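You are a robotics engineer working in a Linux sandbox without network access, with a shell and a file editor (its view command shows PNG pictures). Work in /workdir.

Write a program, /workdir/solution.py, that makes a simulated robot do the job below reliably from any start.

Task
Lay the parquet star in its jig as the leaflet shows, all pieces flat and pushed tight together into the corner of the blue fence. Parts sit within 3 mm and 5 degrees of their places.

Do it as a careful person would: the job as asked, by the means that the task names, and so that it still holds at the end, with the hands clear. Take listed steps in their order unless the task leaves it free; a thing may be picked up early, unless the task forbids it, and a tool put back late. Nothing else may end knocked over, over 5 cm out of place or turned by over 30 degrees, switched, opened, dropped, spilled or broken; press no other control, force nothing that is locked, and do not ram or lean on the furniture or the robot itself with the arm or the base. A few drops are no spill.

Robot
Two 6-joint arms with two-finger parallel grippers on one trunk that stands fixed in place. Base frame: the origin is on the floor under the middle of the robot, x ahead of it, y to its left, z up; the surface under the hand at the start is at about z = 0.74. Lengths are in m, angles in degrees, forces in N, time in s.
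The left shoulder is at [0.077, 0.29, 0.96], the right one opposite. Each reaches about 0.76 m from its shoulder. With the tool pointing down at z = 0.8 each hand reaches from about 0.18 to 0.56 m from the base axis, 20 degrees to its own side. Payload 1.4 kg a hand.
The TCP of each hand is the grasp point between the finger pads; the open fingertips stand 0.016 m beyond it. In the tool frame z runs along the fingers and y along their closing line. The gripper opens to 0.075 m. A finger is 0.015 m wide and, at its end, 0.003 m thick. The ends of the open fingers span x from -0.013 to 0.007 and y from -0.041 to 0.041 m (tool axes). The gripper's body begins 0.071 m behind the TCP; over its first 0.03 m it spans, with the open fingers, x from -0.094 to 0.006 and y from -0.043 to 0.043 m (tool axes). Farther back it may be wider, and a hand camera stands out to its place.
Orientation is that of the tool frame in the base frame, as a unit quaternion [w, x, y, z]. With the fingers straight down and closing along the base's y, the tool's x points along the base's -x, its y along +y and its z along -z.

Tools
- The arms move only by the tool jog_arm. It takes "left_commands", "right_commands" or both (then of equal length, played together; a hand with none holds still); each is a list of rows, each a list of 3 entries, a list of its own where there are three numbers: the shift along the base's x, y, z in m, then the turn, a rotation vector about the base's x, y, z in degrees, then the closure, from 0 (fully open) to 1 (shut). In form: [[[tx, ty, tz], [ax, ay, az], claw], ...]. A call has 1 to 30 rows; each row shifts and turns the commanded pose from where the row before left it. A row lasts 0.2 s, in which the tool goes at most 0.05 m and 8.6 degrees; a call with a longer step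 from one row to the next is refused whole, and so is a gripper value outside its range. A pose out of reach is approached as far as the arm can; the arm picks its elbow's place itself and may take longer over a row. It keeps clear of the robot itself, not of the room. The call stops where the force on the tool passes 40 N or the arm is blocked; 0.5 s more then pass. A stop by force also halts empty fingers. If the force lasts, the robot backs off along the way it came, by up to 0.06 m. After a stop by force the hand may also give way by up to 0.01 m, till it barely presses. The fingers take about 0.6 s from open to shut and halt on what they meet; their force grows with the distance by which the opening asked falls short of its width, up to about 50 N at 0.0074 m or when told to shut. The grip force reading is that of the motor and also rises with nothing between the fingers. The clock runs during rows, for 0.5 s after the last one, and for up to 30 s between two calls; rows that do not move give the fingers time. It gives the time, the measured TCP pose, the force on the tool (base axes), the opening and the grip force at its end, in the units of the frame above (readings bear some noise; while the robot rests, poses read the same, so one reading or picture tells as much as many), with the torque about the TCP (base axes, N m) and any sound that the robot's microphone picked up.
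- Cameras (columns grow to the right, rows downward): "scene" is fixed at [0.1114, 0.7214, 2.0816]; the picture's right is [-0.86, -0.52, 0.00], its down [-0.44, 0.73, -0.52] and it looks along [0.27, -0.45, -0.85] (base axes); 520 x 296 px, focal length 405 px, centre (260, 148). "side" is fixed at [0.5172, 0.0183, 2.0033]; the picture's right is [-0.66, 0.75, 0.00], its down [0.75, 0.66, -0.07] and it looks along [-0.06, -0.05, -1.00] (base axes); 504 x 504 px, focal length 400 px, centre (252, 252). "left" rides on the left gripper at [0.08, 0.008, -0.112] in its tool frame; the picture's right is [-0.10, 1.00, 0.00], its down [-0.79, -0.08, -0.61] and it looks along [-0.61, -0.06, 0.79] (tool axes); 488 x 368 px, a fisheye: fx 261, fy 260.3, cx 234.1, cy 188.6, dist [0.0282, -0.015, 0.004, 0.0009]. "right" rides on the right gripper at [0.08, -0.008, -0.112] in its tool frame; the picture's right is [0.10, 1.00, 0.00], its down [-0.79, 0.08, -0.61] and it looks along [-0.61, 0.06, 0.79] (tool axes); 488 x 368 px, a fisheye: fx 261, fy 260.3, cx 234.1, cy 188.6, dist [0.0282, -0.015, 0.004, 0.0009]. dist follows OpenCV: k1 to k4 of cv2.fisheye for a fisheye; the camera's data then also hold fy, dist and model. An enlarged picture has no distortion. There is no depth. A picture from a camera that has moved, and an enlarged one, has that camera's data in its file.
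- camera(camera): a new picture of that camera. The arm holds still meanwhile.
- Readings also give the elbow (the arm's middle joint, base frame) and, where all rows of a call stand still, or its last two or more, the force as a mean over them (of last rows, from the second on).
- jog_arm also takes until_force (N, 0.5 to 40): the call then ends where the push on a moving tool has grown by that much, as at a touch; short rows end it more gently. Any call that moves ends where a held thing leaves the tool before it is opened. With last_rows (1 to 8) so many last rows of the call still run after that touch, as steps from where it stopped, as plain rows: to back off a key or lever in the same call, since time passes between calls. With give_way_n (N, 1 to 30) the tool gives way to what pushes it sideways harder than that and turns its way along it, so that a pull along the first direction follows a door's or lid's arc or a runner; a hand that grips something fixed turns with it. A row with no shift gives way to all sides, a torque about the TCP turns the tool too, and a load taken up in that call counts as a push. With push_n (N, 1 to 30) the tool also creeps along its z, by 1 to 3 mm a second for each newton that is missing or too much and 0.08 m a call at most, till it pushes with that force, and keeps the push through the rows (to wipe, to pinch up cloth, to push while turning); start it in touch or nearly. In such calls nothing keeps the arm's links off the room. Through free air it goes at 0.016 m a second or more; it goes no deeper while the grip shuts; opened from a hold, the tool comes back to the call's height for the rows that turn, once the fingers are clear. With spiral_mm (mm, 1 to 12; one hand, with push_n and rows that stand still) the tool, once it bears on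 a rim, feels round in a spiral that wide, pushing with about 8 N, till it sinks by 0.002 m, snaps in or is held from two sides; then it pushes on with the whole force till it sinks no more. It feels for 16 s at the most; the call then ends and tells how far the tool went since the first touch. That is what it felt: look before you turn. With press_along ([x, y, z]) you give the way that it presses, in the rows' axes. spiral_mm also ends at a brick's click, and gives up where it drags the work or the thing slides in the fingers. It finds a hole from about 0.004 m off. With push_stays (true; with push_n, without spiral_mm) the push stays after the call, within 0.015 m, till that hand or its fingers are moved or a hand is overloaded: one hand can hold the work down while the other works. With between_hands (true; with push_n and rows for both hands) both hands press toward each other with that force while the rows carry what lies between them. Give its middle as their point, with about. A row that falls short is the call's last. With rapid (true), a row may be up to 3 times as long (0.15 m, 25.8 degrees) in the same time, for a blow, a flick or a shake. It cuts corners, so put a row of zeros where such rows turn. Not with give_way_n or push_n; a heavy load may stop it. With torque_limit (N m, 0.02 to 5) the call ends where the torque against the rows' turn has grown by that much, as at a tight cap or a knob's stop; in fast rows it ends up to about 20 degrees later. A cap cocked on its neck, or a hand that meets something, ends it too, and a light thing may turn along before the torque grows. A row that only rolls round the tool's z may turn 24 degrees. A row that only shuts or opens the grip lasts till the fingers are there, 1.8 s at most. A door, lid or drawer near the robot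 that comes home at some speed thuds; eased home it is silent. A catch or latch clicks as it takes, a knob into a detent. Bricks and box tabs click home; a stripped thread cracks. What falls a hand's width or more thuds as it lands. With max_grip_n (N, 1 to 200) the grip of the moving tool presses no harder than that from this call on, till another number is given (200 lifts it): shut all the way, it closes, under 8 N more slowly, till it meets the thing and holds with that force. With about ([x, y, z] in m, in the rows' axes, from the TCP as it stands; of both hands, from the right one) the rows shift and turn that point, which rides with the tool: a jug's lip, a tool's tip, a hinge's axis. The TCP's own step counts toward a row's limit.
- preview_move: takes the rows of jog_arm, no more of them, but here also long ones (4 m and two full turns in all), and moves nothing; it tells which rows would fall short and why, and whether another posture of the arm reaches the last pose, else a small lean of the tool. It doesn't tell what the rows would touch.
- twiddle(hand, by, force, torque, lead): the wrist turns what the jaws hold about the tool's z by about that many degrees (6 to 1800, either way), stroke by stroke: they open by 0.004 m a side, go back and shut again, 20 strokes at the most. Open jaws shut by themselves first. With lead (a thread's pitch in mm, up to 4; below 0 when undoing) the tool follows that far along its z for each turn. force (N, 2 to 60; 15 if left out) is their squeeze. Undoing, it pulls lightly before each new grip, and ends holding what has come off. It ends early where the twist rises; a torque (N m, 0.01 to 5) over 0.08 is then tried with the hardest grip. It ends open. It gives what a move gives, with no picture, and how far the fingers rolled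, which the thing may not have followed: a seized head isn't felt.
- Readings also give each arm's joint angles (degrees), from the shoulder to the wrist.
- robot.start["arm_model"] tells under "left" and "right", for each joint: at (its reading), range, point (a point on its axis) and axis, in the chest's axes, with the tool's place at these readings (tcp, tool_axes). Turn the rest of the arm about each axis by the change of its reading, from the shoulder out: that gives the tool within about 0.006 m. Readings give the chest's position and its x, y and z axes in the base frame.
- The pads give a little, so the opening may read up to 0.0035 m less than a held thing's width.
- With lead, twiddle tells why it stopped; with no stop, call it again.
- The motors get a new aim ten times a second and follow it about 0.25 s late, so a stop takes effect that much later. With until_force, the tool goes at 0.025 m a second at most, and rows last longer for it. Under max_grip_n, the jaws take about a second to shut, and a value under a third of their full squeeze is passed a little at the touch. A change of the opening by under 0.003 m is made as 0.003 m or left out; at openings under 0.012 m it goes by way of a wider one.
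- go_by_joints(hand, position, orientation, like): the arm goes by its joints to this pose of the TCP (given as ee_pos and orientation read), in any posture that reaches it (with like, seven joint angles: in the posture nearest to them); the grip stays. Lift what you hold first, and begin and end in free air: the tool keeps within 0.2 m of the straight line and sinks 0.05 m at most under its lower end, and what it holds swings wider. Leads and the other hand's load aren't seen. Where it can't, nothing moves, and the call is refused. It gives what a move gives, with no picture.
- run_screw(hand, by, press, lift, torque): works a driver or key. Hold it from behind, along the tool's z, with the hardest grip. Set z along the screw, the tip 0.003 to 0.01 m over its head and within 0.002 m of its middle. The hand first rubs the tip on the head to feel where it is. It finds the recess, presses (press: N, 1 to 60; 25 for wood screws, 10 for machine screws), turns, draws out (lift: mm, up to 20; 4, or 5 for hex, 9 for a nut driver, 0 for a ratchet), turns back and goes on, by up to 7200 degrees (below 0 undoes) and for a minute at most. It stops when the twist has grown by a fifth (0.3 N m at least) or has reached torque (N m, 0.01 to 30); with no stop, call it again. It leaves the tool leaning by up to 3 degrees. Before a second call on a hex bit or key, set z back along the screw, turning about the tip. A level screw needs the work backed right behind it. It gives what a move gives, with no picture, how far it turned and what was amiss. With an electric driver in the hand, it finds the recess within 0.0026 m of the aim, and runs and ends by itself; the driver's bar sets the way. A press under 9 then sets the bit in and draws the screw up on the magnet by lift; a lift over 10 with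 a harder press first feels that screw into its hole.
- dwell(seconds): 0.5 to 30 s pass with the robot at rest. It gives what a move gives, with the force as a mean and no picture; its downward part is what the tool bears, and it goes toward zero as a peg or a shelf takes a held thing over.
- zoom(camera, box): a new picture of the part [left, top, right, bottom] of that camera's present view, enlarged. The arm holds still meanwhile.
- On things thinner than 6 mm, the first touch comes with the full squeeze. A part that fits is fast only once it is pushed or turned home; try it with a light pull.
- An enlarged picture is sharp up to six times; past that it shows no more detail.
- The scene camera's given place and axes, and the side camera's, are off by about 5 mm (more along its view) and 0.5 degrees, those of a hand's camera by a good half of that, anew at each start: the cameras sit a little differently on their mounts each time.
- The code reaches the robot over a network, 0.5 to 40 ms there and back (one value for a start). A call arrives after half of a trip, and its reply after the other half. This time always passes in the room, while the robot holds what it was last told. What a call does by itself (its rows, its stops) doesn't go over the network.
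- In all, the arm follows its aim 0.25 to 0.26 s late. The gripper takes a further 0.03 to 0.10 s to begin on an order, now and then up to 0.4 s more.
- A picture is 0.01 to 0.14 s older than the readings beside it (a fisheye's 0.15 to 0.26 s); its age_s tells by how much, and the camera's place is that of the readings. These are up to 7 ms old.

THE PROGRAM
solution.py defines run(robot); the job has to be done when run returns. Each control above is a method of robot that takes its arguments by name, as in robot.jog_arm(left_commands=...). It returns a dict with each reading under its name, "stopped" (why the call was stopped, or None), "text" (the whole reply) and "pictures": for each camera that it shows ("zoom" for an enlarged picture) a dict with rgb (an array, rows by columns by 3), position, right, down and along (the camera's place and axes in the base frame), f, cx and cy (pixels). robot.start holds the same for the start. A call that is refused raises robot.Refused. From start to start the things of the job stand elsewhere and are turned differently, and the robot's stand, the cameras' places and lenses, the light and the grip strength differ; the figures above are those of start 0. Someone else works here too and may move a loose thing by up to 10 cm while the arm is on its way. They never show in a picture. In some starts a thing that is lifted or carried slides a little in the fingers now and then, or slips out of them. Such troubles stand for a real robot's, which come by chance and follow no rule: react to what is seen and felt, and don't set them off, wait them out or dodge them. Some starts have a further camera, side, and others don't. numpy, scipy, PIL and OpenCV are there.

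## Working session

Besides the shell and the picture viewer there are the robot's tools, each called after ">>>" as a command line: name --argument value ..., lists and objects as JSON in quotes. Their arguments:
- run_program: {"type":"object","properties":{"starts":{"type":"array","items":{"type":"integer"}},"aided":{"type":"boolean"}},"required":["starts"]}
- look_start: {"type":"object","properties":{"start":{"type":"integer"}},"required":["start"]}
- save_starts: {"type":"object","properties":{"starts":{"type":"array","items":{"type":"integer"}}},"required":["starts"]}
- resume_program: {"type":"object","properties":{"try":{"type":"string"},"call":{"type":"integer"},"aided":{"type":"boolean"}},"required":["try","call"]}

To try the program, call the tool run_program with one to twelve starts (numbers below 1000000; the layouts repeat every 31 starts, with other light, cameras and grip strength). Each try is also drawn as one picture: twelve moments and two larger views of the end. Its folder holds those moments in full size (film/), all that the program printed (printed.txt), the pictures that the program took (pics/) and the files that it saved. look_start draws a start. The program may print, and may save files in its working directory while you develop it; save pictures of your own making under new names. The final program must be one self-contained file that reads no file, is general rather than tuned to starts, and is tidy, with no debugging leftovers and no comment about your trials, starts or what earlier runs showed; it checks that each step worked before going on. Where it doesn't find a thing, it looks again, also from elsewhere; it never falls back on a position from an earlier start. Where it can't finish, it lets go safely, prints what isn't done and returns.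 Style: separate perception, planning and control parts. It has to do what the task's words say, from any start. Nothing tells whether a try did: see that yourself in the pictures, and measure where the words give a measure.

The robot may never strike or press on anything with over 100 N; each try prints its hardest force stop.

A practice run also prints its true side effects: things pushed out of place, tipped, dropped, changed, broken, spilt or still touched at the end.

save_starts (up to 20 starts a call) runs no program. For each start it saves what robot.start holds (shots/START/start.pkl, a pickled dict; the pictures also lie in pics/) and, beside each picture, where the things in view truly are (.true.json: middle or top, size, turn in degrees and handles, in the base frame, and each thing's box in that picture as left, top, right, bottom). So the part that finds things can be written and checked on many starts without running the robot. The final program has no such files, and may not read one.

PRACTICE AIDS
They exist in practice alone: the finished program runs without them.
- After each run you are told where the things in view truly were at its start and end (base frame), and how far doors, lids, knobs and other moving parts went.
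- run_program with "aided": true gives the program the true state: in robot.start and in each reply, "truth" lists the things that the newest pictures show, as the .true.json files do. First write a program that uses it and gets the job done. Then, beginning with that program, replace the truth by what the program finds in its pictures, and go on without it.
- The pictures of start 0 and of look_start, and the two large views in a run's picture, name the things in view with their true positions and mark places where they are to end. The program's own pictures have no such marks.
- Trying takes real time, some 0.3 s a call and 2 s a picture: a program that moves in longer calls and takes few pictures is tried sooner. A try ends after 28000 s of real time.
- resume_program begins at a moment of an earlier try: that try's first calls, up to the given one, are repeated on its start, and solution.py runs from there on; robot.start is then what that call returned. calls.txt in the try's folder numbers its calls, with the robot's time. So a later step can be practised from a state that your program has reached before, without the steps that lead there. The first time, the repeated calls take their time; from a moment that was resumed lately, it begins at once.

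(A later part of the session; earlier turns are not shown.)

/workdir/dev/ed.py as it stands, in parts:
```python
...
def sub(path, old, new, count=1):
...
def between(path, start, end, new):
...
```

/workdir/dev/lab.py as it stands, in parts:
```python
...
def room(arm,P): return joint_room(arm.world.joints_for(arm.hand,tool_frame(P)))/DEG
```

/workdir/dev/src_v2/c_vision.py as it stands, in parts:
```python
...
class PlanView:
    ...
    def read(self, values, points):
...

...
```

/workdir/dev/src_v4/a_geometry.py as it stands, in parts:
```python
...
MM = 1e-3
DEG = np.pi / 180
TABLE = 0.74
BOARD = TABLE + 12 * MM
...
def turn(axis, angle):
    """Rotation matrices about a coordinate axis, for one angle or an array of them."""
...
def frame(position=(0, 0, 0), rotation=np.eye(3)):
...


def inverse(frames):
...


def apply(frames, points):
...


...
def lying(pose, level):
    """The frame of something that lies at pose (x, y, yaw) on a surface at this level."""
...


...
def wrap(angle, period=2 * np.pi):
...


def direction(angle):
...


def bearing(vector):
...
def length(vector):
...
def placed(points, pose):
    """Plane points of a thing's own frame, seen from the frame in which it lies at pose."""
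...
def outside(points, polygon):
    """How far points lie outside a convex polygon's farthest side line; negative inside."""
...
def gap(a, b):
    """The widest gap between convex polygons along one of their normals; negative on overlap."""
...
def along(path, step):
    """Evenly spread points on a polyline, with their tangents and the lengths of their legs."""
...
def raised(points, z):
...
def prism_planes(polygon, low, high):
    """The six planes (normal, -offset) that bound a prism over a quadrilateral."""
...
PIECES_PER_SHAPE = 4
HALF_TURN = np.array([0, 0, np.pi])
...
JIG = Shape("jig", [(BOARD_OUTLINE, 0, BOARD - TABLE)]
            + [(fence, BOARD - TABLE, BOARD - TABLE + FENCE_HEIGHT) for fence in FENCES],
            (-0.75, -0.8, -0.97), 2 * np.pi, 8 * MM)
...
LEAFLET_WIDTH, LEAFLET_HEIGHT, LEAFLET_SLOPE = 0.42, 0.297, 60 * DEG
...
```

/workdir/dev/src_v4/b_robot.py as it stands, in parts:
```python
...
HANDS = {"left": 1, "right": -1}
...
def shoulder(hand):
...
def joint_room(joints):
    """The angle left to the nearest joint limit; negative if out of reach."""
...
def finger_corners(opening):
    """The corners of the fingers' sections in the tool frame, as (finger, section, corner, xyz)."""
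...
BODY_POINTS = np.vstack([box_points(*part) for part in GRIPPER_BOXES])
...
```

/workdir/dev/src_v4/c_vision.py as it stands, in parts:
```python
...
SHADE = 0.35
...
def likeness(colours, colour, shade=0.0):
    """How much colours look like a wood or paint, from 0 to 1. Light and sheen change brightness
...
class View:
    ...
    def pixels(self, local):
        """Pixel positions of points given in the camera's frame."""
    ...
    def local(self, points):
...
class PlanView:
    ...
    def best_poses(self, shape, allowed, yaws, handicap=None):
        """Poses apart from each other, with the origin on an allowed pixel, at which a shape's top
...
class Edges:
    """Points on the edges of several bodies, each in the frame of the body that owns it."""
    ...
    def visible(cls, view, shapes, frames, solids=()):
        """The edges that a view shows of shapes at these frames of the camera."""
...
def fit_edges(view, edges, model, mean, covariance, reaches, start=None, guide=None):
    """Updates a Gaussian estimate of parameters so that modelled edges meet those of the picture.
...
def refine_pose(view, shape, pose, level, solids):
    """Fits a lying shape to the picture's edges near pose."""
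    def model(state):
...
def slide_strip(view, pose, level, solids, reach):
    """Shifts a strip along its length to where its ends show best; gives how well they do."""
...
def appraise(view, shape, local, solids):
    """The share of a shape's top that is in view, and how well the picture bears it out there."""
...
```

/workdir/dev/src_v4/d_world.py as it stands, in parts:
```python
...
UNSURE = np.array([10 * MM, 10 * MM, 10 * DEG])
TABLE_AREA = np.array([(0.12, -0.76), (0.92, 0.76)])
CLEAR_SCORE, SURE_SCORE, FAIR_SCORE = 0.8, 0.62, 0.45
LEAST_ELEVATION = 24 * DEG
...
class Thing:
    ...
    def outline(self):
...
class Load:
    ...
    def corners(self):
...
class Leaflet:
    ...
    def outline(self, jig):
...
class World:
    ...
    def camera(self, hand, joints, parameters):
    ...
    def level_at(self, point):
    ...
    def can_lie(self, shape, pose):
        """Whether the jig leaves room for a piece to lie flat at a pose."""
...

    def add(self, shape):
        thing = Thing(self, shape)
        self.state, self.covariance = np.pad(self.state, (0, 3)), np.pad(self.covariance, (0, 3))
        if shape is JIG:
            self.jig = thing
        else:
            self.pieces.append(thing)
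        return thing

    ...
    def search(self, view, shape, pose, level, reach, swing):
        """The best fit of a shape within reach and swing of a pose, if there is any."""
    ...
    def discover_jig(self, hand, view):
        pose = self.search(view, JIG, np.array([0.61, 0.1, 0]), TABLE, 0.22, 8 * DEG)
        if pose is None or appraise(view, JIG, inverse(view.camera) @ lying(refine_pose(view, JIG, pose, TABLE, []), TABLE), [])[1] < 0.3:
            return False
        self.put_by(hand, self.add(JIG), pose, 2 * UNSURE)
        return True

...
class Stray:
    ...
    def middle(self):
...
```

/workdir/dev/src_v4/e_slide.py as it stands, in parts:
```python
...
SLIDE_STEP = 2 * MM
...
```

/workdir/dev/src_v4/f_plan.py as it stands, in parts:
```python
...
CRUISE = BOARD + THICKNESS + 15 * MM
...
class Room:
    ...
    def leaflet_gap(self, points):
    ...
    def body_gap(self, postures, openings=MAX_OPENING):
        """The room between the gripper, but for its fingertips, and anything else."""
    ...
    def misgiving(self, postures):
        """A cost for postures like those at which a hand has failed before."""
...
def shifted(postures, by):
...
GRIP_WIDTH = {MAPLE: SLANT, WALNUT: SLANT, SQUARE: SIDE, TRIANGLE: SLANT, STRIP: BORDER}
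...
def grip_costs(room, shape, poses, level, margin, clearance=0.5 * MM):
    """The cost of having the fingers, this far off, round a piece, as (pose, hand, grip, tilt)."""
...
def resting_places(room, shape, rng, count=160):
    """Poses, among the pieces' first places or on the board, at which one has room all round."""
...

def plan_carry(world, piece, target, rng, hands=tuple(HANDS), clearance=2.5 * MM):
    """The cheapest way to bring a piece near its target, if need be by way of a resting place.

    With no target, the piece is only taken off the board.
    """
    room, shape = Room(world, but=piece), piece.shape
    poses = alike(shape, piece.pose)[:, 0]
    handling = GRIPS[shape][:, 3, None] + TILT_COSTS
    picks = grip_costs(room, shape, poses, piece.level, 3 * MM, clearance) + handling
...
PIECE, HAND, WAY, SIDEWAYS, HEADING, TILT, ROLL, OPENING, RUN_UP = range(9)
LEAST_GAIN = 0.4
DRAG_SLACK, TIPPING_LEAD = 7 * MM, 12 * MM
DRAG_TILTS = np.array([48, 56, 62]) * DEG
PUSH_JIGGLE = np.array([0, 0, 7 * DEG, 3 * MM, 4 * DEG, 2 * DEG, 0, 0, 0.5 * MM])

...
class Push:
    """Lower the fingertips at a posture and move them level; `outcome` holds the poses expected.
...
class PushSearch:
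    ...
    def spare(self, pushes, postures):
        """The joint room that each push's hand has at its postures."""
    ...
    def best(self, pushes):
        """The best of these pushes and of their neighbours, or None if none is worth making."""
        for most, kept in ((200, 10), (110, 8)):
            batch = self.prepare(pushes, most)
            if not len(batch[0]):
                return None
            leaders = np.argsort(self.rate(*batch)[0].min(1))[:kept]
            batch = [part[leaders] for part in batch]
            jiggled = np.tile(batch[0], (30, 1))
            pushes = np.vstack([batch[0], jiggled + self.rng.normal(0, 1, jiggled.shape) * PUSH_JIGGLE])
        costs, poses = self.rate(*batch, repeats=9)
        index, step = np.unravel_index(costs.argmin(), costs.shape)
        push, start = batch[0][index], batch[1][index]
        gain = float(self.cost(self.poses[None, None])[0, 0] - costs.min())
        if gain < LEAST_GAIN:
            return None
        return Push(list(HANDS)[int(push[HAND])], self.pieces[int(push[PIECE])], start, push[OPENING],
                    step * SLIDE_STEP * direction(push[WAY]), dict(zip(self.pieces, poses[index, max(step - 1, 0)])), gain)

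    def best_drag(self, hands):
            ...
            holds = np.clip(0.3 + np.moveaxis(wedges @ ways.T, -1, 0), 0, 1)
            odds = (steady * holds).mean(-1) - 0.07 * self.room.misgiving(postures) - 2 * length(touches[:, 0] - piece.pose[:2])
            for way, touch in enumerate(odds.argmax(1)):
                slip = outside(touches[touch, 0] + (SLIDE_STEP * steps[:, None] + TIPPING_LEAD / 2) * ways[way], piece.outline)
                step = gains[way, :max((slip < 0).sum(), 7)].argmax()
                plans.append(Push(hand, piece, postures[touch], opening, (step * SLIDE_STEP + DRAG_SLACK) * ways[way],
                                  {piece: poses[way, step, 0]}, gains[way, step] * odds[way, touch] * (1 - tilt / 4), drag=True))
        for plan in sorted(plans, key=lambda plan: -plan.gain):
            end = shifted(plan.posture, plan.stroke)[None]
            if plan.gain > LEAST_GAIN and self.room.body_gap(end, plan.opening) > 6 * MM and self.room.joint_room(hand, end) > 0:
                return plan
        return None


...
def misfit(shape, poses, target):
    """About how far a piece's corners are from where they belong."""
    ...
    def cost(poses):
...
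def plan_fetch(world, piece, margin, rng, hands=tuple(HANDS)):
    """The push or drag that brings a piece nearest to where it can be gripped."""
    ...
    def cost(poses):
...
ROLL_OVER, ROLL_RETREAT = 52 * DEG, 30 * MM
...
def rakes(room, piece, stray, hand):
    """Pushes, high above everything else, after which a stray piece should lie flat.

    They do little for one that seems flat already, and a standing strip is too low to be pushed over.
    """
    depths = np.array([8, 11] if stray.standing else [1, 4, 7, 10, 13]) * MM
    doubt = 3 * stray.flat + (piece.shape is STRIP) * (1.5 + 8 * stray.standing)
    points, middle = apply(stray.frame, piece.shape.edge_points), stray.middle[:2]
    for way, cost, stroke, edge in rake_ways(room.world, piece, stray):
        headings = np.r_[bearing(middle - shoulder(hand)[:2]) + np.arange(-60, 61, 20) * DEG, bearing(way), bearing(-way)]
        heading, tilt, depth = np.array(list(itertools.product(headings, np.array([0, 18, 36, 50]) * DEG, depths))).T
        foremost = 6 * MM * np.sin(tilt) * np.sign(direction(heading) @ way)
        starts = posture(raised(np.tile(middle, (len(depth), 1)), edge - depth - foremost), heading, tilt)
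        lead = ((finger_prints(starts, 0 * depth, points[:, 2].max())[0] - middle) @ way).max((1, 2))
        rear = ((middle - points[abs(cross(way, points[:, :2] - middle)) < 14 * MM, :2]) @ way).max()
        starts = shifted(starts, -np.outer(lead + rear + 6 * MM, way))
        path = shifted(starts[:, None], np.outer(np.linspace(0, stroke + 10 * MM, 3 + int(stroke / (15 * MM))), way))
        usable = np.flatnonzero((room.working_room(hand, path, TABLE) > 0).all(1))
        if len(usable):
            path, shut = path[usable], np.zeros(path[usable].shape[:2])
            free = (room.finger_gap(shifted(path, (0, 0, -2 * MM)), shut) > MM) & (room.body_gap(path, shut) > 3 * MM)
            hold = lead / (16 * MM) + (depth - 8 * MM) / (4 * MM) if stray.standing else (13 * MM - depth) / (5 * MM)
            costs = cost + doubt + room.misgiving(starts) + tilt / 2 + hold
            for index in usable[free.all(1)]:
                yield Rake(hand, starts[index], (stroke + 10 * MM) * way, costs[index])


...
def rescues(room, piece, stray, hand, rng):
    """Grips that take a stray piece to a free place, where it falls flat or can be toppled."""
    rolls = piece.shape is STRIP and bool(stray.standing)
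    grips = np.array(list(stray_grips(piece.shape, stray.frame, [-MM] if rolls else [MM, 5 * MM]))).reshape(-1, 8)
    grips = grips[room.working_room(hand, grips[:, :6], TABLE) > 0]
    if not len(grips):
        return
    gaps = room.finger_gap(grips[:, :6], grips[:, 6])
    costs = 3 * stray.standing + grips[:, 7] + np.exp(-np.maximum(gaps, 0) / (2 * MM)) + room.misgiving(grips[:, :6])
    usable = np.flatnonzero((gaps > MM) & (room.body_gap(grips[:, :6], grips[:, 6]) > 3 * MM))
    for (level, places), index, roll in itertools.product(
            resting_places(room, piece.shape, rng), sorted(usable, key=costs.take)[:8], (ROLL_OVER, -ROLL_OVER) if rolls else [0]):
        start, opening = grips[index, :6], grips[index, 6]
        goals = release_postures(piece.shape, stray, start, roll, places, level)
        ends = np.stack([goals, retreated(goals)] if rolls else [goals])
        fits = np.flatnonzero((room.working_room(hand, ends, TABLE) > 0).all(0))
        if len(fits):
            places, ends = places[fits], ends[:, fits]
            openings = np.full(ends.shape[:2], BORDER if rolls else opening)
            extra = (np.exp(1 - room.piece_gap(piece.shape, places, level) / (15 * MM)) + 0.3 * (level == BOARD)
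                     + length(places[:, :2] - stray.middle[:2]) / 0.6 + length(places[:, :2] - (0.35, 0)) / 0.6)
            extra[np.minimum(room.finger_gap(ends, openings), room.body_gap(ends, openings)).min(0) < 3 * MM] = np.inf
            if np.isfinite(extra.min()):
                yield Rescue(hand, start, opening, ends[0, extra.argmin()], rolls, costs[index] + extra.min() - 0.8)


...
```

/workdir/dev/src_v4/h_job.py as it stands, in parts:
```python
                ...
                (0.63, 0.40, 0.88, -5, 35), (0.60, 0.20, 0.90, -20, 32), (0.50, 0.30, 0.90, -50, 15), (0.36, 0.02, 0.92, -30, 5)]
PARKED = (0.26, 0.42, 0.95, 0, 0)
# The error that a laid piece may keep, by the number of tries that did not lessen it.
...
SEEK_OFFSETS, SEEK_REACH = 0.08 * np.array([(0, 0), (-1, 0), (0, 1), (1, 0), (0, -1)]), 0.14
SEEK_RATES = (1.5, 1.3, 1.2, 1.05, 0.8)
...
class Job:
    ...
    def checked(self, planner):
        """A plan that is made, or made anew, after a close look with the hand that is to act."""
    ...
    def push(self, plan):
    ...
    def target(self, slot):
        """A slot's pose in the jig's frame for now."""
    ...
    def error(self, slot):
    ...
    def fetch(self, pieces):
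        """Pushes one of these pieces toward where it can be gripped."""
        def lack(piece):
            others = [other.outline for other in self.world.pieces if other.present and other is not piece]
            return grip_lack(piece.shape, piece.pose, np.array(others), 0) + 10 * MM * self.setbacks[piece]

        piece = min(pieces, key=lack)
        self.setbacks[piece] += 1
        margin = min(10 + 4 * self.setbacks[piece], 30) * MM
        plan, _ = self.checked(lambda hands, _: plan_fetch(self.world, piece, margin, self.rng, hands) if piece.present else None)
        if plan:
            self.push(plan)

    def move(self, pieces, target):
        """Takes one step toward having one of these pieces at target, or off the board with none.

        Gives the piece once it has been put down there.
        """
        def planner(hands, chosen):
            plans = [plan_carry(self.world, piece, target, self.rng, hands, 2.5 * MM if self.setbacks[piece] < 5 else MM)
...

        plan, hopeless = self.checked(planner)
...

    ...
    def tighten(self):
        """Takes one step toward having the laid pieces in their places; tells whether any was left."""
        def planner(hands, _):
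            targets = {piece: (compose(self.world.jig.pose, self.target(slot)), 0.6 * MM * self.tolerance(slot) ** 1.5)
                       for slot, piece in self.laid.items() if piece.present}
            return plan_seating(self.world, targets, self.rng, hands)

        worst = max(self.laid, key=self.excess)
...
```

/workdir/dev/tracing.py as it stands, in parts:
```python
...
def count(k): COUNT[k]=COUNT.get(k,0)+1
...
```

```bash
cd /workdir && awk 'length>120{print FILENAME":"FNR": "$0}' src/*.py | sed 's#src/##'; echo; python - <<'E'
import ast,re,glob,collections
src="\n".join(open(p).read() for p in sorted(glob.glob('/workdir/src/[a-h]_*.py')))
tree=ast.parse(src)
names=collections.Counter(re.findall(r'\b\w+\b',src))
defs=set()
for n in ast.walk(tree):
    if isinstance(n,(ast.FunctionDef,ast.ClassDef)): defs.add(n.name)
    if isinstance(n,ast.Name) and isinstance(n.ctx,ast.Store): defs.add(n.id)
    if isinstance(n,ast.Attribute) and isinstance(n.ctx,ast.Store): defs.add(n.attr)
    if isinstance(n,ast.arg): defs.add(n.arg)
print([d for d in defs if names[d]<2])
for f in ast.walk(tree):
    if isinstance(f,ast.FunctionDef):
        st={n.id for n in ast.walk(f) if isinstance(n,ast.Name) and isinstance(n.ctx,ast.Store)}|{a.arg for a in f.args.args}
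        ld={n.id for n in ast.walk(f) if isinstance(n,ast.Name) and isinstance(n.ctx,ast.Load)}
        un=st-ld-{'_','self'}
        if un: print(f.name,un)
top=collections.Counter()
for n in tree.body:
    if isinstance(n,(ast.FunctionDef,ast.ClassDef)): top[n.name]+=1
    if isinstance(n,ast.Assign):
        for t in n.targets:
            for m in ast.walk(t):
                if isinstance(m,ast.Name): top[m.id]+=1
print([k for k,v in top.items() if v>1])
E
```

```text
c_vision.py:126:             scores[same & (abs(wrap(poses[:, 2] - pose[2], np.pi)) < 20 * DEG) | (length(poses[:, :2] - pose[:2]) < 8 * MM)] = 0
c_vision.py:130:         return self.eye[:2] + (points[..., :2] - self.eye[:2]) * (self.eye[2] - self.height) / (self.eye[2] - points[..., 2:])
c_vision.py:140:         return cv2.fillConvexPoly(np.zeros(self.seen.shape, np.uint8), cv2.convexHull(np.int32(corners[:, ::-1] + 0.5)), 1) > 0
c_vision.py:203:     parameter vectors. Each round looks for edges within its reach in pixels. With `guide`, the edges are drawn to these frames instead.
c_vision.py:256:     pose, _ = max((slide_strip(view, pose + flip * HALF_TURN, level, solids, 45 * MM) for flip in (0, 1)), key=lambda fit: fit[1])
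d_world.py:115:         rim, tangents, _ = along(np.array([(-1, 0.4), (-1, 0), (1, 0), (1, 0.4)]) * (LEAFLET_WIDTH / 2, LEAFLET_HEIGHT), 0.022)
d_world.py:133:         return np.vstack([prism_planes(outline, 0, TABLE + LEAFLET_HEIGHT), np.r_[face, -face @ raised(outline[0], TABLE + 5 * MM)]])
d_world.py:220:         return not (piece.present or piece.in_hand) and piece.sightings > 1 and self.count(piece.shape) < PIECES_PER_SHAPE
d_world.py:355:         return next(plan.best_poses(shape, allowed, yaws, lambda poses: 0.2 * (length(poses[:, :2] - pose[:2]) / reach) ** 2), None)
d_world.py:359:         if pose is None or appraise(view, JIG, inverse(view.camera) @ lying(refine_pose(view, JIG, pose, TABLE, []), TABLE), [])[1] < 0.3:
d_world.py:367:         cameras = self.camera(hand, self.last_joints[hand], self.state[index] + 1e-6 * np.eye(len(index) + 1, len(index)))
d_world.py:387:         cores = {thing: view.local(apply(thing.frame, raised(thing.shape.core, thing.shape.height))) for thing in self.things}
d_world.py:417:         state, narrowed = fit_edges(view, Edges.visible(view, shapes, model(rough)), model, mean, covariance, reaches, rough)
d_world.py:430:             if thing is not self.jig and not (self.level_at(thing.pose[:2]) == thing.level and self.can_lie(thing.shape, thing.pose)):
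d_world.py:444:             if older.present and newer.present and length(older.pose[:2] - newer.pose[:2]) < 0.1 and gap(older.outline, newer.outline) < -18 * MM:
d_world.py:485:         return [placed(part, self.jig.pose) for part in fixed] + [piece.outline for piece in self.pieces if piece.present]
d_world.py:509:             piece.level == TABLE and piece.seen_at < self.pictures and length(piece.pose[:2] - pose[:2]) < 0.13 for piece in kin)
d_world.py:526:             return not piece.present or (piece.seen_at < self.pictures and length(piece.pose[:2] - pose[:2]) < 4.5 * spread)
d_world.py:589:                 expected[covered] = np.maximum(expected[covered], likeness(plan.colours[covered], other.shape.colour, SHADE))
d_world.py:617:         points, ahead, skin = (apply(frames, part) for part in (self.points, self.points + MM * self.tangents, self.skin))
d_world.py:658:         return frame(above[rng.choice(len(odds), count, p=odds / odds.sum())], turn(2, yaw) @ turn(0, lean) @ turn(2, spin))
f_plan.py:46:         points, fingers = apply(tools, BODY_POINTS), apply(tools[..., None, :, :], finger_corners(openings)[..., 0, :, :])
f_plan.py:60:         return np.minimum(self.joint_room(hand, postures), self.joint_room(hand, shifted(postures, (0, 0, CRUISE - level))))
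f_plan.py:108:         fault = max(3 * MM - room.leaflet_gap(points).min(), 0) + 0.1 * max(-room.joint_room(hand, path[:-1]).min() - 3 * DEG, 0)
f_plan.py:207:     usable = (gaps[0] > 2 * MM) & (gaps.min(0) > min(gaps[-1, 0], 0) - MM) & (outside(way[0, :, :2], room.board) < -16 * MM)
f_plan.py:250:             there = grip_costs(room, shape, places.reshape(-1, 3), level, 6 * MM).reshape(places.shape[:2] + picks.shape[1:])
f_plan.py:256:     cost, (turned, hand, grip, tilt), goal, final = min(options, key=lambda option: option[0], default=(np.inf, [0] * 4, 0, 0))
f_plan.py:350:         free = np.cumprod((self.spare(pushes, path) > 0) & (self.room.body_gap(path, pushes[:, [OPENING]]) > 3 * MM), 1).sum(1)
f_plan.py:373:         costs = sum(share * costs[:, np.maximum(steps + lag, 0)] for lag, share in zip(range(-3, 2), (0.1, 0.2, 0.3, 0.3, 0.1)))
f_plan.py:386:         return np.interp(overhang, (28 * DEG, 42 * DEG), (0, 1.5)) * np.cumsum(moving & (levers > stout[piece, None]), 1)
f_plan.py:405:                     step * SLIDE_STEP * direction(push[WAY]), dict(zip(self.pieces, poses[index, max(step - 1, 0)])), gain)
f_plan.py:413:         costs = np.where(np.cumprod(gaps > min(gaps[0, 0], 3 * MM) - 0.3 * MM, 1), self.cost(poses) + 0.025 * steps, np.inf)
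f_plan.py:426:             odds = (steady * holds).mean(-1) - 0.07 * self.room.misgiving(postures) - 2 * length(touches[:, 0] - piece.pose[:2])
f_plan.py:428:                 slip = outside(touches[touch, 0] + (SLIDE_STEP * steps[:, None] + TIPPING_LEAD / 2) * ways[way], piece.outline)
f_plan.py:431:                                   {piece: poses[way, step, 0]}, gains[way, step] * odds[way, touch] * (1 - tilt / 4), drag=True))
f_plan.py:434:             if plan.gain > LEAST_GAIN and self.room.body_gap(end, plan.opening) > 6 * MM and self.room.joint_room(hand, end) > 0:
f_plan.py:461:     return np.hypot(length(poses[..., :2] - target[:2]), 0.7 * shape.radius * wrap(poses[..., 2] - target[2], shape.period))
f_plan.py:466:     pieces = list(targets) + [piece for piece in world.pieces if piece.present and piece.level == BOARD and piece not in targets]
f_plan.py:497:     pads = np.array(list(itertools.product((-14 * MM, 0, 14 * MM), np.array([-1, 1]) * (GRIP_WIDTH[shape] / 2 + 5 * MM))))
f_plan.py:601:         headings = np.r_[bearing(middle - shoulder(hand)[:2]) + np.arange(-60, 61, 20) * DEG, bearing(way), bearing(-way)]
f_plan.py:666:             resting_places(room, piece.shape, rng), sorted(usable, key=costs.take)[:8], (ROLL_OVER, -ROLL_OVER) if rolls else [0]):
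f_plan.py:684:     plans = [plan for hand in hands for plan in (*rakes(room, piece, stray, hand), *rescues(room, piece, stray, hand, rng))]
h_job.py:8: SURVEY = [(0.45, 0.17, 0.93, -20, 10), (0.52, 0.15, 0.91, -35, 18), (0.60, 0.34, 0.93, 0, 28), (0.50, 0.36, 0.93, 0, 10),
h_job.py:10: WIDER_SURVEY = [(0.26, 0.14, 0.93, -25, 0), (0.26, 0.56, 0.93, 25, 0), (0.40, 0.57, 0.91, 25, 10), (0.53, 0.52, 0.90, 20, 24),
h_job.py:11:                 (0.63, 0.40, 0.88, -5, 35), (0.60, 0.20, 0.90, -20, 32), (0.50, 0.30, 0.90, -50, 15), (0.36, 0.02, 0.92, -30, 5)]
h_job.py:116:         for offset, least_rate in zip(SEEK_OFFSETS + self.rng.normal(0, 0.02 * piece.searches, SEEK_OFFSETS.shape), SEEK_RATES):
h_job.py:234:         plan, _ = self.checked(lambda hands, _: plan_fetch(self.world, piece, margin, self.rng, hands) if piece.present else None)
h_job.py:244:             plans = [plan_carry(self.world, piece, target, self.rng, hands, 2.5 * MM if self.setbacks[piece] < 5 else MM)
h_job.py:272:         nearly_there = [piece for piece in in_the_way if piece in kin and misfit(slot.shape, piece.pose, place) < 25 * MM]
h_job.py:311:         if max(error - self.error(slot) for slot, error in errors.items() if error > errors[worst] / 2) < 0.6 * MM + errors[worst] / 10:

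[]
[]
```

```bash
cd /workdir/dev && cat > tidy1.py <<'E'
from ed import *
sub(C,"""            scores[same & (abs(wrap(poses[:, 2] - pose[2], np.pi)) < 20 * DEG) | (length(poses[:, :2] - pose[:2]) < 8 * MM)] = 0
""","""            same &= abs(wrap(poses[:, 2] - pose[2], np.pi)) < 20 * DEG
            scores[same | (length(poses[:, :2] - pose[:2]) < 8 * MM)] = 0
""")
sub(C,"""        return self.eye[:2] + (points[..., :2] - self.eye[:2]) * (self.eye[2] - self.height) / (self.eye[2] - points[..., 2:])
""","""        eye, height = self.eye[:2], self.eye[2]
        return eye + (points[..., :2] - eye) * (height - self.height) / (height - points[..., 2:])
""")
sub(C,"""        return cv2.fillConvexPoly(np.zeros(self.seen.shape, np.uint8), cv2.convexHull(np.int32(corners[:, ::-1] + 0.5)), 1) > 0
""","""        hull = cv2.convexHull(np.int32(corners[:, ::-1] + 0.5))
        return cv2.fillConvexPoly(np.zeros(self.seen.shape, np.uint8), hull, 1) > 0
""")
sub(C,"""    parameter vectors. Each round looks for edges within its reach in pixels. With `guide`, the edges are drawn to these frames instead.
""","""    parameter vectors. Each round looks for edges within its reach in pixels. With `guide`, the
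    edges are drawn to these frames instead.
""")
sub(C,"""    pose, _ = max((slide_strip(view, pose + flip * HALF_TURN, level, solids, 45 * MM) for flip in (0, 1)), key=lambda fit: fit[1])
""","""    fits = [slide_strip(view, pose + flip * HALF_TURN, level, solids, 45 * MM) for flip in (0, 1)]
    pose, _ = max(fits, key=lambda fit: fit[1])
""")
sub(D,"""        rim, tangents, _ = along(np.array([(-1, 0.4), (-1, 0), (1, 0), (1, 0.4)]) * (LEAFLET_WIDTH / 2, LEAFLET_HEIGHT), 0.022)
""","""        lower_rim = np.array([(-1, 0.4), (-1, 0), (1, 0), (1, 0.4)]) * (LEAFLET_WIDTH / 2, LEAFLET_HEIGHT)
        rim, tangents, _ = along(lower_rim, 0.022)
""")
sub(D,"""        return np.vstack([prism_planes(outline, 0, TABLE + LEAFLET_HEIGHT), np.r_[face, -face @ raised(outline[0], TABLE + 5 * MM)]])
""","""        slope = np.r_[face, -face @ raised(outline[0], TABLE + 5 * MM)]
        return np.vstack([prism_planes(outline, 0, TABLE + LEAFLET_HEIGHT), slope])
""")
sub(D,"""        return not (piece.present or piece.in_hand) and piece.sightings > 1 and self.count(piece.shape) < PIECES_PER_SHAPE
""","""        gone = not (piece.present or piece.in_hand)
        return gone and piece.sightings > 1 and self.count(piece.shape) < PIECES_PER_SHAPE
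""")
sub(D,"""        return next(plan.best_poses(shape, allowed, yaws, lambda poses: 0.2 * (length(poses[:, :2] - pose[:2]) / reach) ** 2), None)
""","""        fits = plan.best_poses(shape, allowed, yaws, lambda poses: 0.2 * (length(poses[:, :2] - pose[:2]) / reach) ** 2)
        return next(fits, None)
""")
sub(D,"""        pose = self.search(view, JIG, np.array([0.61, 0.1, 0]), TABLE, 0.22, 8 * DEG)
        if pose is None or appraise(view, JIG, inverse(view.camera) @ lying(refine_pose(view, JIG, pose, TABLE, []), TABLE), [])[1] < 0.3:
            return False
""","""        pose = self.search(view, JIG, JIG_AREA_MIDDLE, TABLE, JIG_AREA_REACH, 8 * DEG)
        if pose is None:
            return False
        refined = lying(refine_pose(view, JIG, pose, TABLE, []), TABLE)
        if appraise(view, JIG, inverse(view.camera) @ refined, [])[1] < 0.3:
            return False
""")
sub(D,"""TABLE_AREA = np.array([(0.12, -0.76), (0.92, 0.76)])
""","""# The pieces are sought all over the table, the fence's corner in the part that lies before the robot.
TABLE_AREA = np.array([(0.12, -0.76), (0.92, 0.76)])
JIG_AREA_MIDDLE, JIG_AREA_REACH = np.array([0.61, 0.1, 0]), 0.22
""")
sub(D,"""        cameras = self.camera(hand, self.last_joints[hand], self.state[index] + 1e-6 * np.eye(len(index) + 1, len(index)))
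""","""        varied = self.state[index] + 1e-6 * np.eye(len(index) + 1, len(index))
        cameras = self.camera(hand, self.last_joints[hand], varied)
""")
sub(D,"""        cores = {thing: view.local(apply(thing.frame, raised(thing.shape.core, thing.shape.height))) for thing in self.things}
""","""        cores = {thing: view.local(apply(thing.frame, raised(thing.shape.core, thing.shape.height)))
                 for thing in self.things}
""")
sub(D,"""        state, narrowed = fit_edges(view, Edges.visible(view, shapes, model(rough)), model, mean, covariance, reaches, rough)
""","""        edges = Edges.visible(view, shapes, model(rough))
        state, narrowed = fit_edges(view, edges, model, mean, covariance, reaches, rough)
""")
sub(D,"""            if thing is not self.jig and not (self.level_at(thing.pose[:2]) == thing.level and self.can_lie(thing.shape, thing.pose)):
""","""            if thing is not self.jig and not self.rests_level(thing):
""")
sub(D,"""    def add(self, shape):
""","""    def rests_level(self, piece):
        return self.level_at(piece.pose[:2]) == piece.level and self.can_lie(piece.shape, piece.pose)

    def add(self, shape):
""")
sub(D,"""            if older.present and newer.present and length(older.pose[:2] - newer.pose[:2]) < 0.1 and gap(older.outline, newer.outline) < -18 * MM:
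""","""            close = older.present and newer.present and length(older.pose[:2] - newer.pose[:2]) < 0.1
            if close and gap(older.outline, newer.outline) < -18 * MM:
""")
sub(D,"""        return [placed(part, self.jig.pose) for part in fixed] + [piece.outline for piece in self.pieces if piece.present]
""","""        loose = [piece.outline for piece in self.pieces if piece.present]
        return [placed(part, self.jig.pose) for part in fixed] + loose
""")
sub(D,"""            piece.level == TABLE and piece.seen_at < self.pictures and length(piece.pose[:2] - pose[:2]) < 0.13 for piece in kin)
""","""            piece.level == TABLE and piece.seen_at < self.pictures and length(piece.pose[:2] - pose[:2]) < 0.13
            for piece in kin)
""")
sub(D,"""            return not piece.present or (piece.seen_at < self.pictures and length(piece.pose[:2] - pose[:2]) < 4.5 * spread)
""","""            within_doubt = length(piece.pose[:2] - pose[:2]) < 4.5 * spread
            return not piece.present or (piece.seen_at < self.pictures and within_doubt)
""")
sub(D,"""                expected[covered] = np.maximum(expected[covered], likeness(plan.colours[covered], other.shape.colour, SHADE))
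""","""                like_other = likeness(plan.colours[covered], other.shape.colour, SHADE)
                expected[covered] = np.maximum(expected[covered], like_other)
""")
sub(D,"""        points, ahead, skin = (apply(frames, part) for part in (self.points, self.points + MM * self.tangents, self.skin))
""","""        points, skin = apply(frames, self.points), apply(frames, self.skin)
        ahead = apply(frames, self.points + MM * self.tangents)
""")
sub(D,"""        return frame(above[rng.choice(len(odds), count, p=odds / odds.sum())], turn(2, yaw) @ turn(0, lean) @ turn(2, spin))
""","""        middles = above[rng.choice(len(odds), count, p=odds / odds.sum())]
        return frame(middles, turn(2, yaw) @ turn(0, lean) @ turn(2, spin))
""")
sub(F,"""        points, fingers = apply(tools, BODY_POINTS), apply(tools[..., None, :, :], finger_corners(openings)[..., 0, :, :])
""","""        points = apply(tools, BODY_POINTS)
        fingers = apply(tools[..., None, :, :], finger_corners(openings)[..., 0, :, :])
""")
sub(F,"""        return np.minimum(self.joint_room(hand, postures), self.joint_room(hand, shifted(postures, (0, 0, CRUISE - level))))
""","""        above = shifted(postures, (0, 0, CRUISE - level))
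        return np.minimum(self.joint_room(hand, postures), self.joint_room(hand, above))
""")
sub(F,"""        fault = max(3 * MM - room.leaflet_gap(points).min(), 0) + 0.1 * max(-room.joint_room(hand, path[:-1]).min() - 3 * DEG, 0)
""","""        strain = max(-room.joint_room(hand, path[:-1]).min() - 3 * DEG, 0)
        fault = max(3 * MM - room.leaflet_gap(points).min(), 0) + 0.1 * strain
""")
sub(F,"""    usable = (gaps[0] > 2 * MM) & (gaps.min(0) > min(gaps[-1, 0], 0) - MM) & (outside(way[0, :, :2], room.board) < -16 * MM)
""","""    on_board = outside(way[0, :, :2], room.board) < -16 * MM
    usable = on_board & (gaps[0] > 2 * MM) & (gaps.min(0) > min(gaps[-1, 0], 0) - MM)
""")
sub(F,"""            there = grip_costs(room, shape, places.reshape(-1, 3), level, 6 * MM).reshape(places.shape[:2] + picks.shape[1:])
""","""            there = grip_costs(room, shape, places.reshape(-1, 3), level, 6 * MM)
            there = there.reshape(places.shape[:2] + picks.shape[1:])
""")
sub(F,"""    cost, (turned, hand, grip, tilt), goal, final = min(options, key=lambda option: option[0], default=(np.inf, [0] * 4, 0, 0))
    if np.isinf(cost):
        return None
""","""    options = [option for option in options if np.isfinite(option[0])]
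    if not options:
        return None
    cost, (turned, hand, grip, tilt), goal, final = min(options, key=lambda option: option[0])
""")
sub(F,"""        free = np.cumprod((self.spare(pushes, path) > 0) & (self.room.body_gap(path, pushes[:, [OPENING]]) > 3 * MM), 1).sum(1)
""","""        clear = (self.spare(pushes, path) > 0) & (self.room.body_gap(path, pushes[:, [OPENING]]) > 3 * MM)
        free = np.cumprod(clear, 1).sum(1)
""")
sub(F,"""        costs = sum(share * costs[:, np.maximum(steps + lag, 0)] for lag, share in zip(range(-3, 2), (0.1, 0.2, 0.3, 0.3, 0.1)))
""","""        costs = sum(odds * costs[:, np.maximum(steps + lag, 0)] for lag, odds in STROKE_ERRORS.items())
""")
sub(F,"""LEAST_GAIN = 0.4
""","""LEAST_GAIN = 0.4
# How likely a stroke is to end so many simulation steps beyond its aim.
STROKE_ERRORS = {-3: 0.1, -2: 0.2, -1: 0.3, 0: 0.3, 1: 0.1}
""")
sub(F,"""        return np.interp(overhang, (28 * DEG, 42 * DEG), (0, 1.5)) * np.cumsum(moving & (levers > stout[piece, None]), 1)
""","""        risky = moving & (levers > stout[piece, None])
        return np.interp(overhang, (28 * DEG, 42 * DEG), (0, 1.5)) * np.cumsum(risky, 1)
""")
sub(F,"""        return Push(list(HANDS)[int(push[HAND])], self.pieces[int(push[PIECE])], start, push[OPENING],
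                    step * SLIDE_STEP * direction(push[WAY]), dict(zip(self.pieces, poses[index, max(step - 1, 0)])), gain)
""","""        outcome = dict(zip(self.pieces, poses[index, max(step - 1, 0)]))
        return Push(list(HANDS)[int(push[HAND])], self.pieces[int(push[PIECE])], start, push[OPENING],
                    step * SLIDE_STEP * direction(push[WAY]), outcome, gain)
""")
sub(F,"""        costs = np.where(np.cumprod(gaps > min(gaps[0, 0], 3 * MM) - 0.3 * MM, 1), self.cost(poses) + 0.025 * steps, np.inf)
""","""        free = np.cumprod(gaps > min(gaps[0, 0], 3 * MM) - 0.3 * MM, 1)
        costs = np.where(free, self.cost(poses) + 0.025 * steps, np.inf)
""")
sub(F,"""            odds = (steady * holds).mean(-1) - 0.07 * self.room.misgiving(postures) - 2 * length(touches[:, 0] - piece.pose[:2])
""","""            off_middle = length(touches[:, 0] - piece.pose[:2])
            odds = (steady * holds).mean(-1) - 0.07 * self.room.misgiving(postures) - 2 * off_middle
""")
sub(F,"""                slip = outside(touches[touch, 0] + (SLIDE_STEP * steps[:, None] + TIPPING_LEAD / 2) * ways[way], piece.outline)
                step = gains[way, :max((slip < 0).sum(), 7)].argmax()
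                plans.append(Push(hand, piece, postures[touch], opening, (step * SLIDE_STEP + DRAG_SLACK) * ways[way],
                                  {piece: poses[way, step, 0]}, gains[way, step] * odds[way, touch] * (1 - tilt / 4), drag=True))
""","""                track = touches[touch, 0] + (SLIDE_STEP * steps[:, None] + TIPPING_LEAD / 2) * ways[way]
                step = gains[way, :max((outside(track, piece.outline) < 0).sum(), 7)].argmax()
                gain = gains[way, step] * odds[way, touch] * (1 - tilt / 4)
                plans.append(Push(hand, piece, postures[touch], opening, (step * SLIDE_STEP + DRAG_SLACK) * ways[way],
                                  {piece: poses[way, step, 0]}, gain, drag=True))
""")
sub(F,"""            end = shifted(plan.posture, plan.stroke)[None]
            if plan.gain > LEAST_GAIN and self.room.body_gap(end, plan.opening) > 6 * MM and self.room.joint_room(hand, end) > 0:
""","""            end = shifted(plan.posture, plan.stroke)[None]
            if plan.gain <= LEAST_GAIN:
                break
            if self.room.body_gap(end, plan.opening) > 6 * MM and self.room.joint_room(hand, end) > 0:
""")
sub(F,"""    return np.hypot(length(poses[..., :2] - target[:2]), 0.7 * shape.radius * wrap(poses[..., 2] - target[2], shape.period))
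""","""    twist = wrap(poses[..., 2] - target[2], shape.period)
    return np.hypot(length(poses[..., :2] - target[:2]), 0.7 * shape.radius * twist)
""")
sub(F,"""    pieces = list(targets) + [piece for piece in world.pieces if piece.present and piece.level == BOARD and piece not in targets]
""","""    on_board = [piece for piece in world.pieces if piece.present and piece.level == BOARD]
    pieces = list(targets) + [piece for piece in on_board if piece not in targets]
""")
sub(F,"""    pads = np.array(list(itertools.product((-14 * MM, 0, 14 * MM), np.array([-1, 1]) * (GRIP_WIDTH[shape] / 2 + 5 * MM))))
""","""    aside = GRIP_WIDTH[shape] / 2 + 5 * MM
    pads = np.array(list(itertools.product((-14 * MM, 0, 14 * MM), (-aside, aside))))
""")
sub(F,"""        headings = np.r_[bearing(middle - shoulder(hand)[:2]) + np.arange(-60, 61, 20) * DEG, bearing(way), bearing(-way)]
""","""        headings = np.r_[azimuth + np.arange(-60, 61, 20) * DEG, bearing(way), bearing(-way)]
""")
sub(F,"""    points, middle = apply(stray.frame, piece.shape.edge_points), stray.middle[:2]
""","""    points, middle = apply(stray.frame, piece.shape.edge_points), stray.middle[:2]
    azimuth = bearing(middle - shoulder(hand)[:2])
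""")
sub(F,"""    for (level, places), index, roll in itertools.product(
            resting_places(room, piece.shape, rng), sorted(usable, key=costs.take)[:8], (ROLL_OVER, -ROLL_OVER) if rolls else [0]):
""","""    cheapest, turns = sorted(usable, key=costs.take)[:8], (ROLL_OVER, -ROLL_OVER) if rolls else [0]
    for (level, places), index, roll in itertools.product(resting_places(room, piece.shape, rng), cheapest, turns):
""")
sub(F,"""    plans = [plan for hand in hands for plan in (*rakes(room, piece, stray, hand), *rescues(room, piece, stray, hand, rng))]
""","""    plans = [plan for hand in hands
             for plan in (*rakes(room, piece, stray, hand), *rescues(room, piece, stray, hand, rng))]
""")
between(H,"SURVEY = [","PARKED =","""SURVEY = [(0.45, 0.17, 0.93, -20, 10), (0.52, 0.15, 0.91, -35, 18), (0.60, 0.34, 0.93, 0, 28),
          (0.50, 0.36, 0.93, 0, 10), (0.38, 0.18, 0.93, -10, 0), (0.38, 0.45, 0.93, 5, 0), (0.26, 0.36, 0.95, 0, 0)]
WIDER_SURVEY = [(0.26, 0.14, 0.93, -25, 0), (0.26, 0.56, 0.93, 25, 0), (0.40, 0.57, 0.91, 25, 10),
                (0.53, 0.52, 0.90, 20, 24), (0.63, 0.40, 0.88, -5, 35), (0.60, 0.20, 0.90, -20, 32),
                (0.50, 0.30, 0.90, -50, 15), (0.36, 0.02, 0.92, -30, 5)]
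""")
sub(H,"""        for offset, least_rate in zip(SEEK_OFFSETS + self.rng.normal(0, 0.02 * piece.searches, SEEK_OFFSETS.shape), SEEK_RATES):
""","""        offsets = SEEK_OFFSETS + self.rng.normal(0, 0.02 * piece.searches, SEEK_OFFSETS.shape)
        for offset, least_rate in zip(offsets, SEEK_RATES):
""")
sub(H,"""        plan, _ = self.checked(lambda hands, _: plan_fetch(self.world, piece, margin, self.rng, hands) if piece.present else None)
""","""        plan, _ = self.checked(planner)
""")
sub(H,"""        piece = min(pieces, key=lack)
""","""        def planner(hands, _):
            return plan_fetch(self.world, piece, margin, self.rng, hands) if piece.present else None

        piece = min(pieces, key=lack)
""")
sub(H,"""            plans = [plan_carry(self.world, piece, target, self.rng, hands, 2.5 * MM if self.setbacks[piece] < 5 else MM)
                     for piece in ([chosen] if chosen else pieces)]
""","""            plans = [plan_carry(self.world, piece, target, self.rng, hands, self.clearance(piece))
                     for piece in ([chosen] if chosen else pieces)]
""")
sub(H,"""    def move(self, pieces, target):
""","""    def clearance(self, piece):
        \"\"\"The room that the fingers need beside a piece; less will do for one that is hard to get at.\"\"\"
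        return 2.5 * MM if self.setbacks[piece] < 5 else MM

    def move(self, pieces, target):
""")
sub(H,"""        nearly_there = [piece for piece in in_the_way if piece in kin and misfit(slot.shape, piece.pose, place) < 25 * MM]
""","""        nearly_there = [piece for piece in in_the_way
                        if piece in kin and misfit(slot.shape, piece.pose, place) < 25 * MM]
""")
sub(H,"""        if max(error - self.error(slot) for slot, error in errors.items() if error > errors[worst] / 2) < 0.6 * MM + errors[worst] / 10:
""","""        progress = max(error - self.error(slot) for slot, error in errors.items() if error > errors[worst] / 2)
        if progress < 0.6 * MM + errors[worst] / 10:
""")
sub(F,"def plan_carry(world, piece, target, rng, hands=tuple(HANDS), clearance=2.5 * MM):","def plan_carry(world, piece, target, rng, hands, clearance):")
E
cat ed.py; python tidy1.py; cd ..; awk 'length>120{print FILENAME":"FNR": "$0}' src/*.py; grep -n "PARKED =" src/h_job.py; cat dev/tracing.py dev/real.py; python -c "
import sys; sys.path[:0]=['dev','src']; import real"
```

```text
A,B,C,D,E,F,G,H=['/workdir/src/'+n for n in 'a_geometry.py b_robot.py c_vision.py d_world.py e_slide.py f_plan.py g_control.py h_job.py'.split()]
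def sub(path, old, new, count=1):
    s=open(path).read(); assert s.count(old)>=1, (path, old[:80]); open(path,'w').write(s.replace(old,new,count))
def between(path, start, end, new):
    s=open(path).read(); i=s.index(start); j=s.index(end,i) if end else len(s); open(path,'w').write(s[:i]+new+s[j:])
13:PARKED = (0.26, 0.42, 0.95, 0, 0)
# development tracing: wraps the program's methods, writes log.txt
import sys,time,pickle,copyreg,traceback,functools,os
import h_job as H
from h_job import *
import h_job,g_control,f_plan
np.set_printoptions(suppress=True,linewidth=200,precision=1)
SH={s.name:s for s in PIECE_SHAPES+(JIG,)}
def _shape(n): return SH[n]
copyreg.pickle(Shape,lambda s:(_shape,(s.name,)))
def _slot(i): return SLOTS[i]
copyreg.pickle(Slot,lambda s:(_slot,(SLOTS.index(s),)))
NAMES='A B S1 T1 T2 D1 D2 D4 D3 S2 S3 D6 D5 D8 D7 S4 T3 T4 C D'.split()
LOG=[None]; T0=[time.time()]; COUNT={}
def log(*a):
    print('%4d'%(time.time()-T0[0]),*a,file=LOG[0],flush=True)
def nm(p): return {'m':'m','w':'w','o':'s','c':'t','a':'r','j':'J'}[p.shape.name[0]]+(str(p.world.pieces.index(p)) if p.shape is not JIG else '')
def ps(p): return '(%.0f,%.0f,%.0f)'%(p[0]*1e3,p[1]*1e3,wrap(p[2])/DEG)
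def pp(P): return '(%.0f,%.0f,%.0f h%.0f t%.0f r%.0f)'%(*(P[:3]*1e3),wrap(P[3])/DEG,P[4]/DEG,P[5]/DEG)
def errs(job,all=False):
    out=[]
    for s,p in job.laid.items():
        e=relative(job.world.jig.pose,p.pose)-job.target(s)
        if all or job.error(s)>1.0*MM: out.append('%s(%.1f,%.1f,%.1f)'%(NAMES[SLOTS.index(s)],e[0]*1e3,e[1]*1e3,wrap(e[2],s.shape.period)/DEG))
    return ' '.join(out)
def wrapm(cls,name,before=None,after=None):
    f=getattr(cls,name)
    @functools.wraps(f)
    def g(self,*a,**k):
        c=before(self,*a,**k) if before else None; r=f(self,*a,**k)
        if after: after(self,r,c,*a,**k)
        return r
    setattr(cls,name,g)
def count(k): COUNT[k]=COUNT.get(k,0)+1
wrapm(Job,'complete',lambda j,s:log('=====',NAMES[len(s)-1]))
wrapm(Job,'carry',lambda j,p:(count('carry'),log('CARRY',p.hand,nm(p.piece),ps(p.piece.pose),pp(p.posture),'open %.0f'%(p.opening*1e3),'->',ps(p.goal),'final' if p.final else 'STAGE','cost %.1f'%p.cost)),
      lambda j,r,c,p:log('   carried',r,'off',((relative(j.world.jig.pose,p.piece.pose)-p.goal)[:2]*1e3),'%.1f'%(wrap(relative(j.world.jig.pose,p.piece.pose)[2]-p.goal[2],p.piece.shape.period)/DEG)))
wrapm(Job,'push',lambda j,p:(count('push'),log('DRAG' if p.drag else 'PUSH',p.hand,nm(p.piece),ps(p.piece.pose),pp(p.posture),'open %.0f'%(p.opening*1e3),'by',(p.stroke*1e3).round(),'gain %.1f'%p.gain,'expect',ps(p.outcome[p.piece]))),
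      lambda j,r,c,p:log('   pushed',ps(p.piece.pose),'miss',(p.piece.pose-p.outcome[p.piece])[:2]*1e3,'%.1f'%(wrap((p.piece.pose-p.outcome[p.piece])[2],p.piece.shape.period)/DEG),'|',errs(j)))
wrapm(Job,'lay_anew',lambda j,s:(count('anew'),log('ANEW',NAMES[SLOTS.index(s)],errs(j))))
wrapm(Job,'review',None,lambda j,r,c:log('REVIEW',errs(j)))
wrapm(Job,'fetch',lambda j,p:(count('fetch'),log('fetch',[nm(q) for q in p])))
wrapm(Job,'search_table',lambda j,p:None if j.all_found() else (count('search'),log('SEARCH, have',sum(p.present for p in j.world.pieces))))
wrapm(Job,'seek',lambda j,p:(count('seek'),log('SEEK',nm(p),ps(p.pose))),lambda j,r,c,p:log('   sought',p.present,ps(p.pose)))
def fd(at): return 'None' if at is None else '(%.0f,%.0f,z%.0f n%.2f)'%(*at[:2,3]*1e3,(at[2,3]-TABLE)*1e3,at[2,2])
wrapm(Job,'see_to',lambda j,p,s:log('SEE_TO',nm(p)),lambda j,r,c,p,at:log('   seen to',r))
wrapm(Job,'lies_flat',None,lambda j,r,c,p,v:r or log('NOTFLAT',nm(p)))
wrapm(StraySearch,'best',None,lambda S,r,c:LOG[0] and log('      stray',nm(S.piece),len(S.plans),fd(r.frame@frame(MIDDLE)),'%.2f'%r.rate,'flat' if r.flat else ''))
wrapm(Arm,'rake',lambda a,p:(count('rake'),log('RAKE',p.hand,pp(p.posture),'by',(p.stroke*1e3).round(),'cost %.1f'%p.cost)))
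wrapm(Arm,'rescue',lambda a,p,q,s:(count('rescue'),log('RESCUE',p.hand,nm(q),pp(p.posture),'open %.0f'%(p.opening*1e3),'->',pp(p.goal),'ROLL'*p.rolls,'cost %.1f'%p.cost)),lambda a,r,c,*x:log('   rescued',fd(r@frame(MIDDLE))))
wrapm(Arm,'set_opening',None,lambda a,r,c,o:o==0 and log('    shut %.1f'%(a.opening*1e3)))
def _old(self,k):
    if k=='searches': return 0
    if k=='on_edge': return None
    if k=='seen_to': self.seen_to=[]; return self.seen_to
    raise AttributeError(k)
Thing.__getattr__=_old
def main(robot,Job_=Job,upto=None,logfile='log.txt'):
    LOG[0]=open(logfile,'w'); T0[0]=time.time(); COUNT.clear(); job=Job_(robot); c0=time.process_time(); res='DONE'
    if upto: del SLOTS[upto:]
    try: job.do()
    except Unfinished as e: res='UNFINISHED '+str(e)
    except Exception: res='CRASH '+traceback.format_exc()[-700:]
    log(res,COUNT,'cpu %.0f'%(time.process_time()-c0)); log(errs(job,True))
    try: job.park(job.arm)
    except Exception: pass
    return job,res+' %s cpu %.0f max err %.1f'%(COUNT,time.process_time()-c0,max([job.error(s) for s in job.laid]+[0])*1e3)
# tracing for runs on the simulated robot
from tracing import *
from t12 import draw
import copy
N=[0]; SNAP=True
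def before_obs(W,hand,view,reading,opening,load=None):
    N[0]+=1
    if SNAP:
        pic=dict(PIC[0]); pic['rgb']=cv2.imencode('.png',pic['rgb'])[1]
        pickle.dump((W,hand,pic,reading,opening,load),open('snap/%03d.pkl'%N[0],'wb'))
    return fingertips(W.tool(hand,reading)),{p:(p.pose,p.present) for p in W.pieces},load and load.grasp
def after_obs(W,r,c,hand,view,reading,opening,load=None):
    d=(fingertips(view.camera@inverse(view.mount))-c[0])*1e3; ev=[]
    for p in W.pieces:
        if p not in c[1]: ev.append('+'+nm(p)+ps(p.pose))
        elif c[1][p][1] and not p.present: ev.append('LOST %s %.2f'%(nm(p),p.score))
        elif p.present and not c[1][p][1]: ev.append('FOUND '+nm(p)+ps(p.pose))
        elif p.present and misfit(p.shape,p.pose,c[1][p][0])>4*MM: ev.append('%s moved %.0f'%(nm(p),misfit(p.shape,p.pose,c[1][p][0])*1e3))
    if load: ev.append('held %.2f %s %.1f'%(load.score,((load.grasp-c[2])[:3,3]*1e3),rotation_vector(load.grasp[:3,:3]@c[2][:3,:3].T)[1]/DEG))
    seen=[p for p in W.things if p.seen_at==W.pictures]
    log('      pic',N[0],hand[0],'tip',d,'seen',len(seen),'%.2f'%np.mean([p.score for p in seen] or [0]),'J%.2f'%W.jig.score if W.jig in seen else '',' '.join(ev))
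    im=PIC[0]['rgb'].copy()
    for p in W.things: draw(view,im,p.shape,p.pose,p.level,(0,255,0) if p.seen_at==W.pictures else (255,0,255))
    if load:
        P=view.pixels(apply(inverse(view.mount)@load.grasp,raised(along(closed(load.piece.shape.outline),.004)[0],THICKNESS))); cv2.polylines(im,[np.int32(P*16)],True,(0,255,255),1,cv2.LINE_AA,4)
    cv2.imwrite('%d.jpg'%N[0],im[...,::-1],[cv2.IMWRITE_JPEG_QUALITY,92])
PIC=[None]
wrapm(View,'__init__',lambda v,pic:PIC.__setitem__(0,pic))
wrapm(World,'observe',before_obs,after_obs)
wrapm(Arm,'take',None,lambda a,r,c,reply:(setattr(a,'reply',reply),reply.get('stopped') and log('   STOPPED',reply['stopped'])))
wrapm(Arm,'lower',None,lambda a,r,c,g:log('    lower',r,a.lag*1e3,'F',np.array(a.reply[a.hand+'_contact_force'])))
wrapm(Arm,'straight',None,lambda a,r,c,g,stride=0,rest=1:stride==6*MM and log('    stroke lag',a.lag*1e3,'F',np.array(a.reply[a.hand+'_contact_force'])))
wrapm(Arm,'pick',None,lambda a,r,c,p:log('    picked',r,'%.1f'%(a.opening*1e3)))
def go(robot,upto=None,Job_=Job):
    os.makedirs('snap',exist_ok=True); job,res=main(robot,Job_,upto=upto); print(res); pickle.dump(job.world,open('world.pkl','wb'))
    for cam in ('side','scene'):
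        try:
            v=View(robot.start['pictures'][cam]); c=v.pixels(v.local(raised(placed(np.array([[-.122,-.122]]),job.world.jig.pose),BOARD)))[0]
            r=robot.zoom(camera=cam,box=[int(x) for x in np.r_[c-60,c+60]]); cv2.imwrite('end.png',r['pictures']['zoom']['rgb'][...,::-1]); break
        except Exception: pass
def resumed(robot,run,n):
    """job continuing from the moment of picture n of an earlier run"""
    W=pickle.load(open('/workdir/runs/%s/snap/%03d.pkl'%(run,n),'rb')); hand=W[1]; W=W[0]
    class R(Job):
        def __init__(s,robot):
            s.world=W; s.arms={h:Arm(robot,W,h) for h in HANDS}; s.arm=s.arms[hand]; s.rng=np.random.default_rng(0); s.setbacks=Counter(); s.handled=None; s.laid={}
            for a in s.arms.values(): a.aim_known=False
            for sl in SLOTS:
                for p in W.pieces:
                    if p.present and p.shape is sl.shape and misfit(p.shape,relative(W.jig.pose,p.pose),sl.pose)<.013: s.laid[sl]=p
        def survey(s): pass
    return R
```

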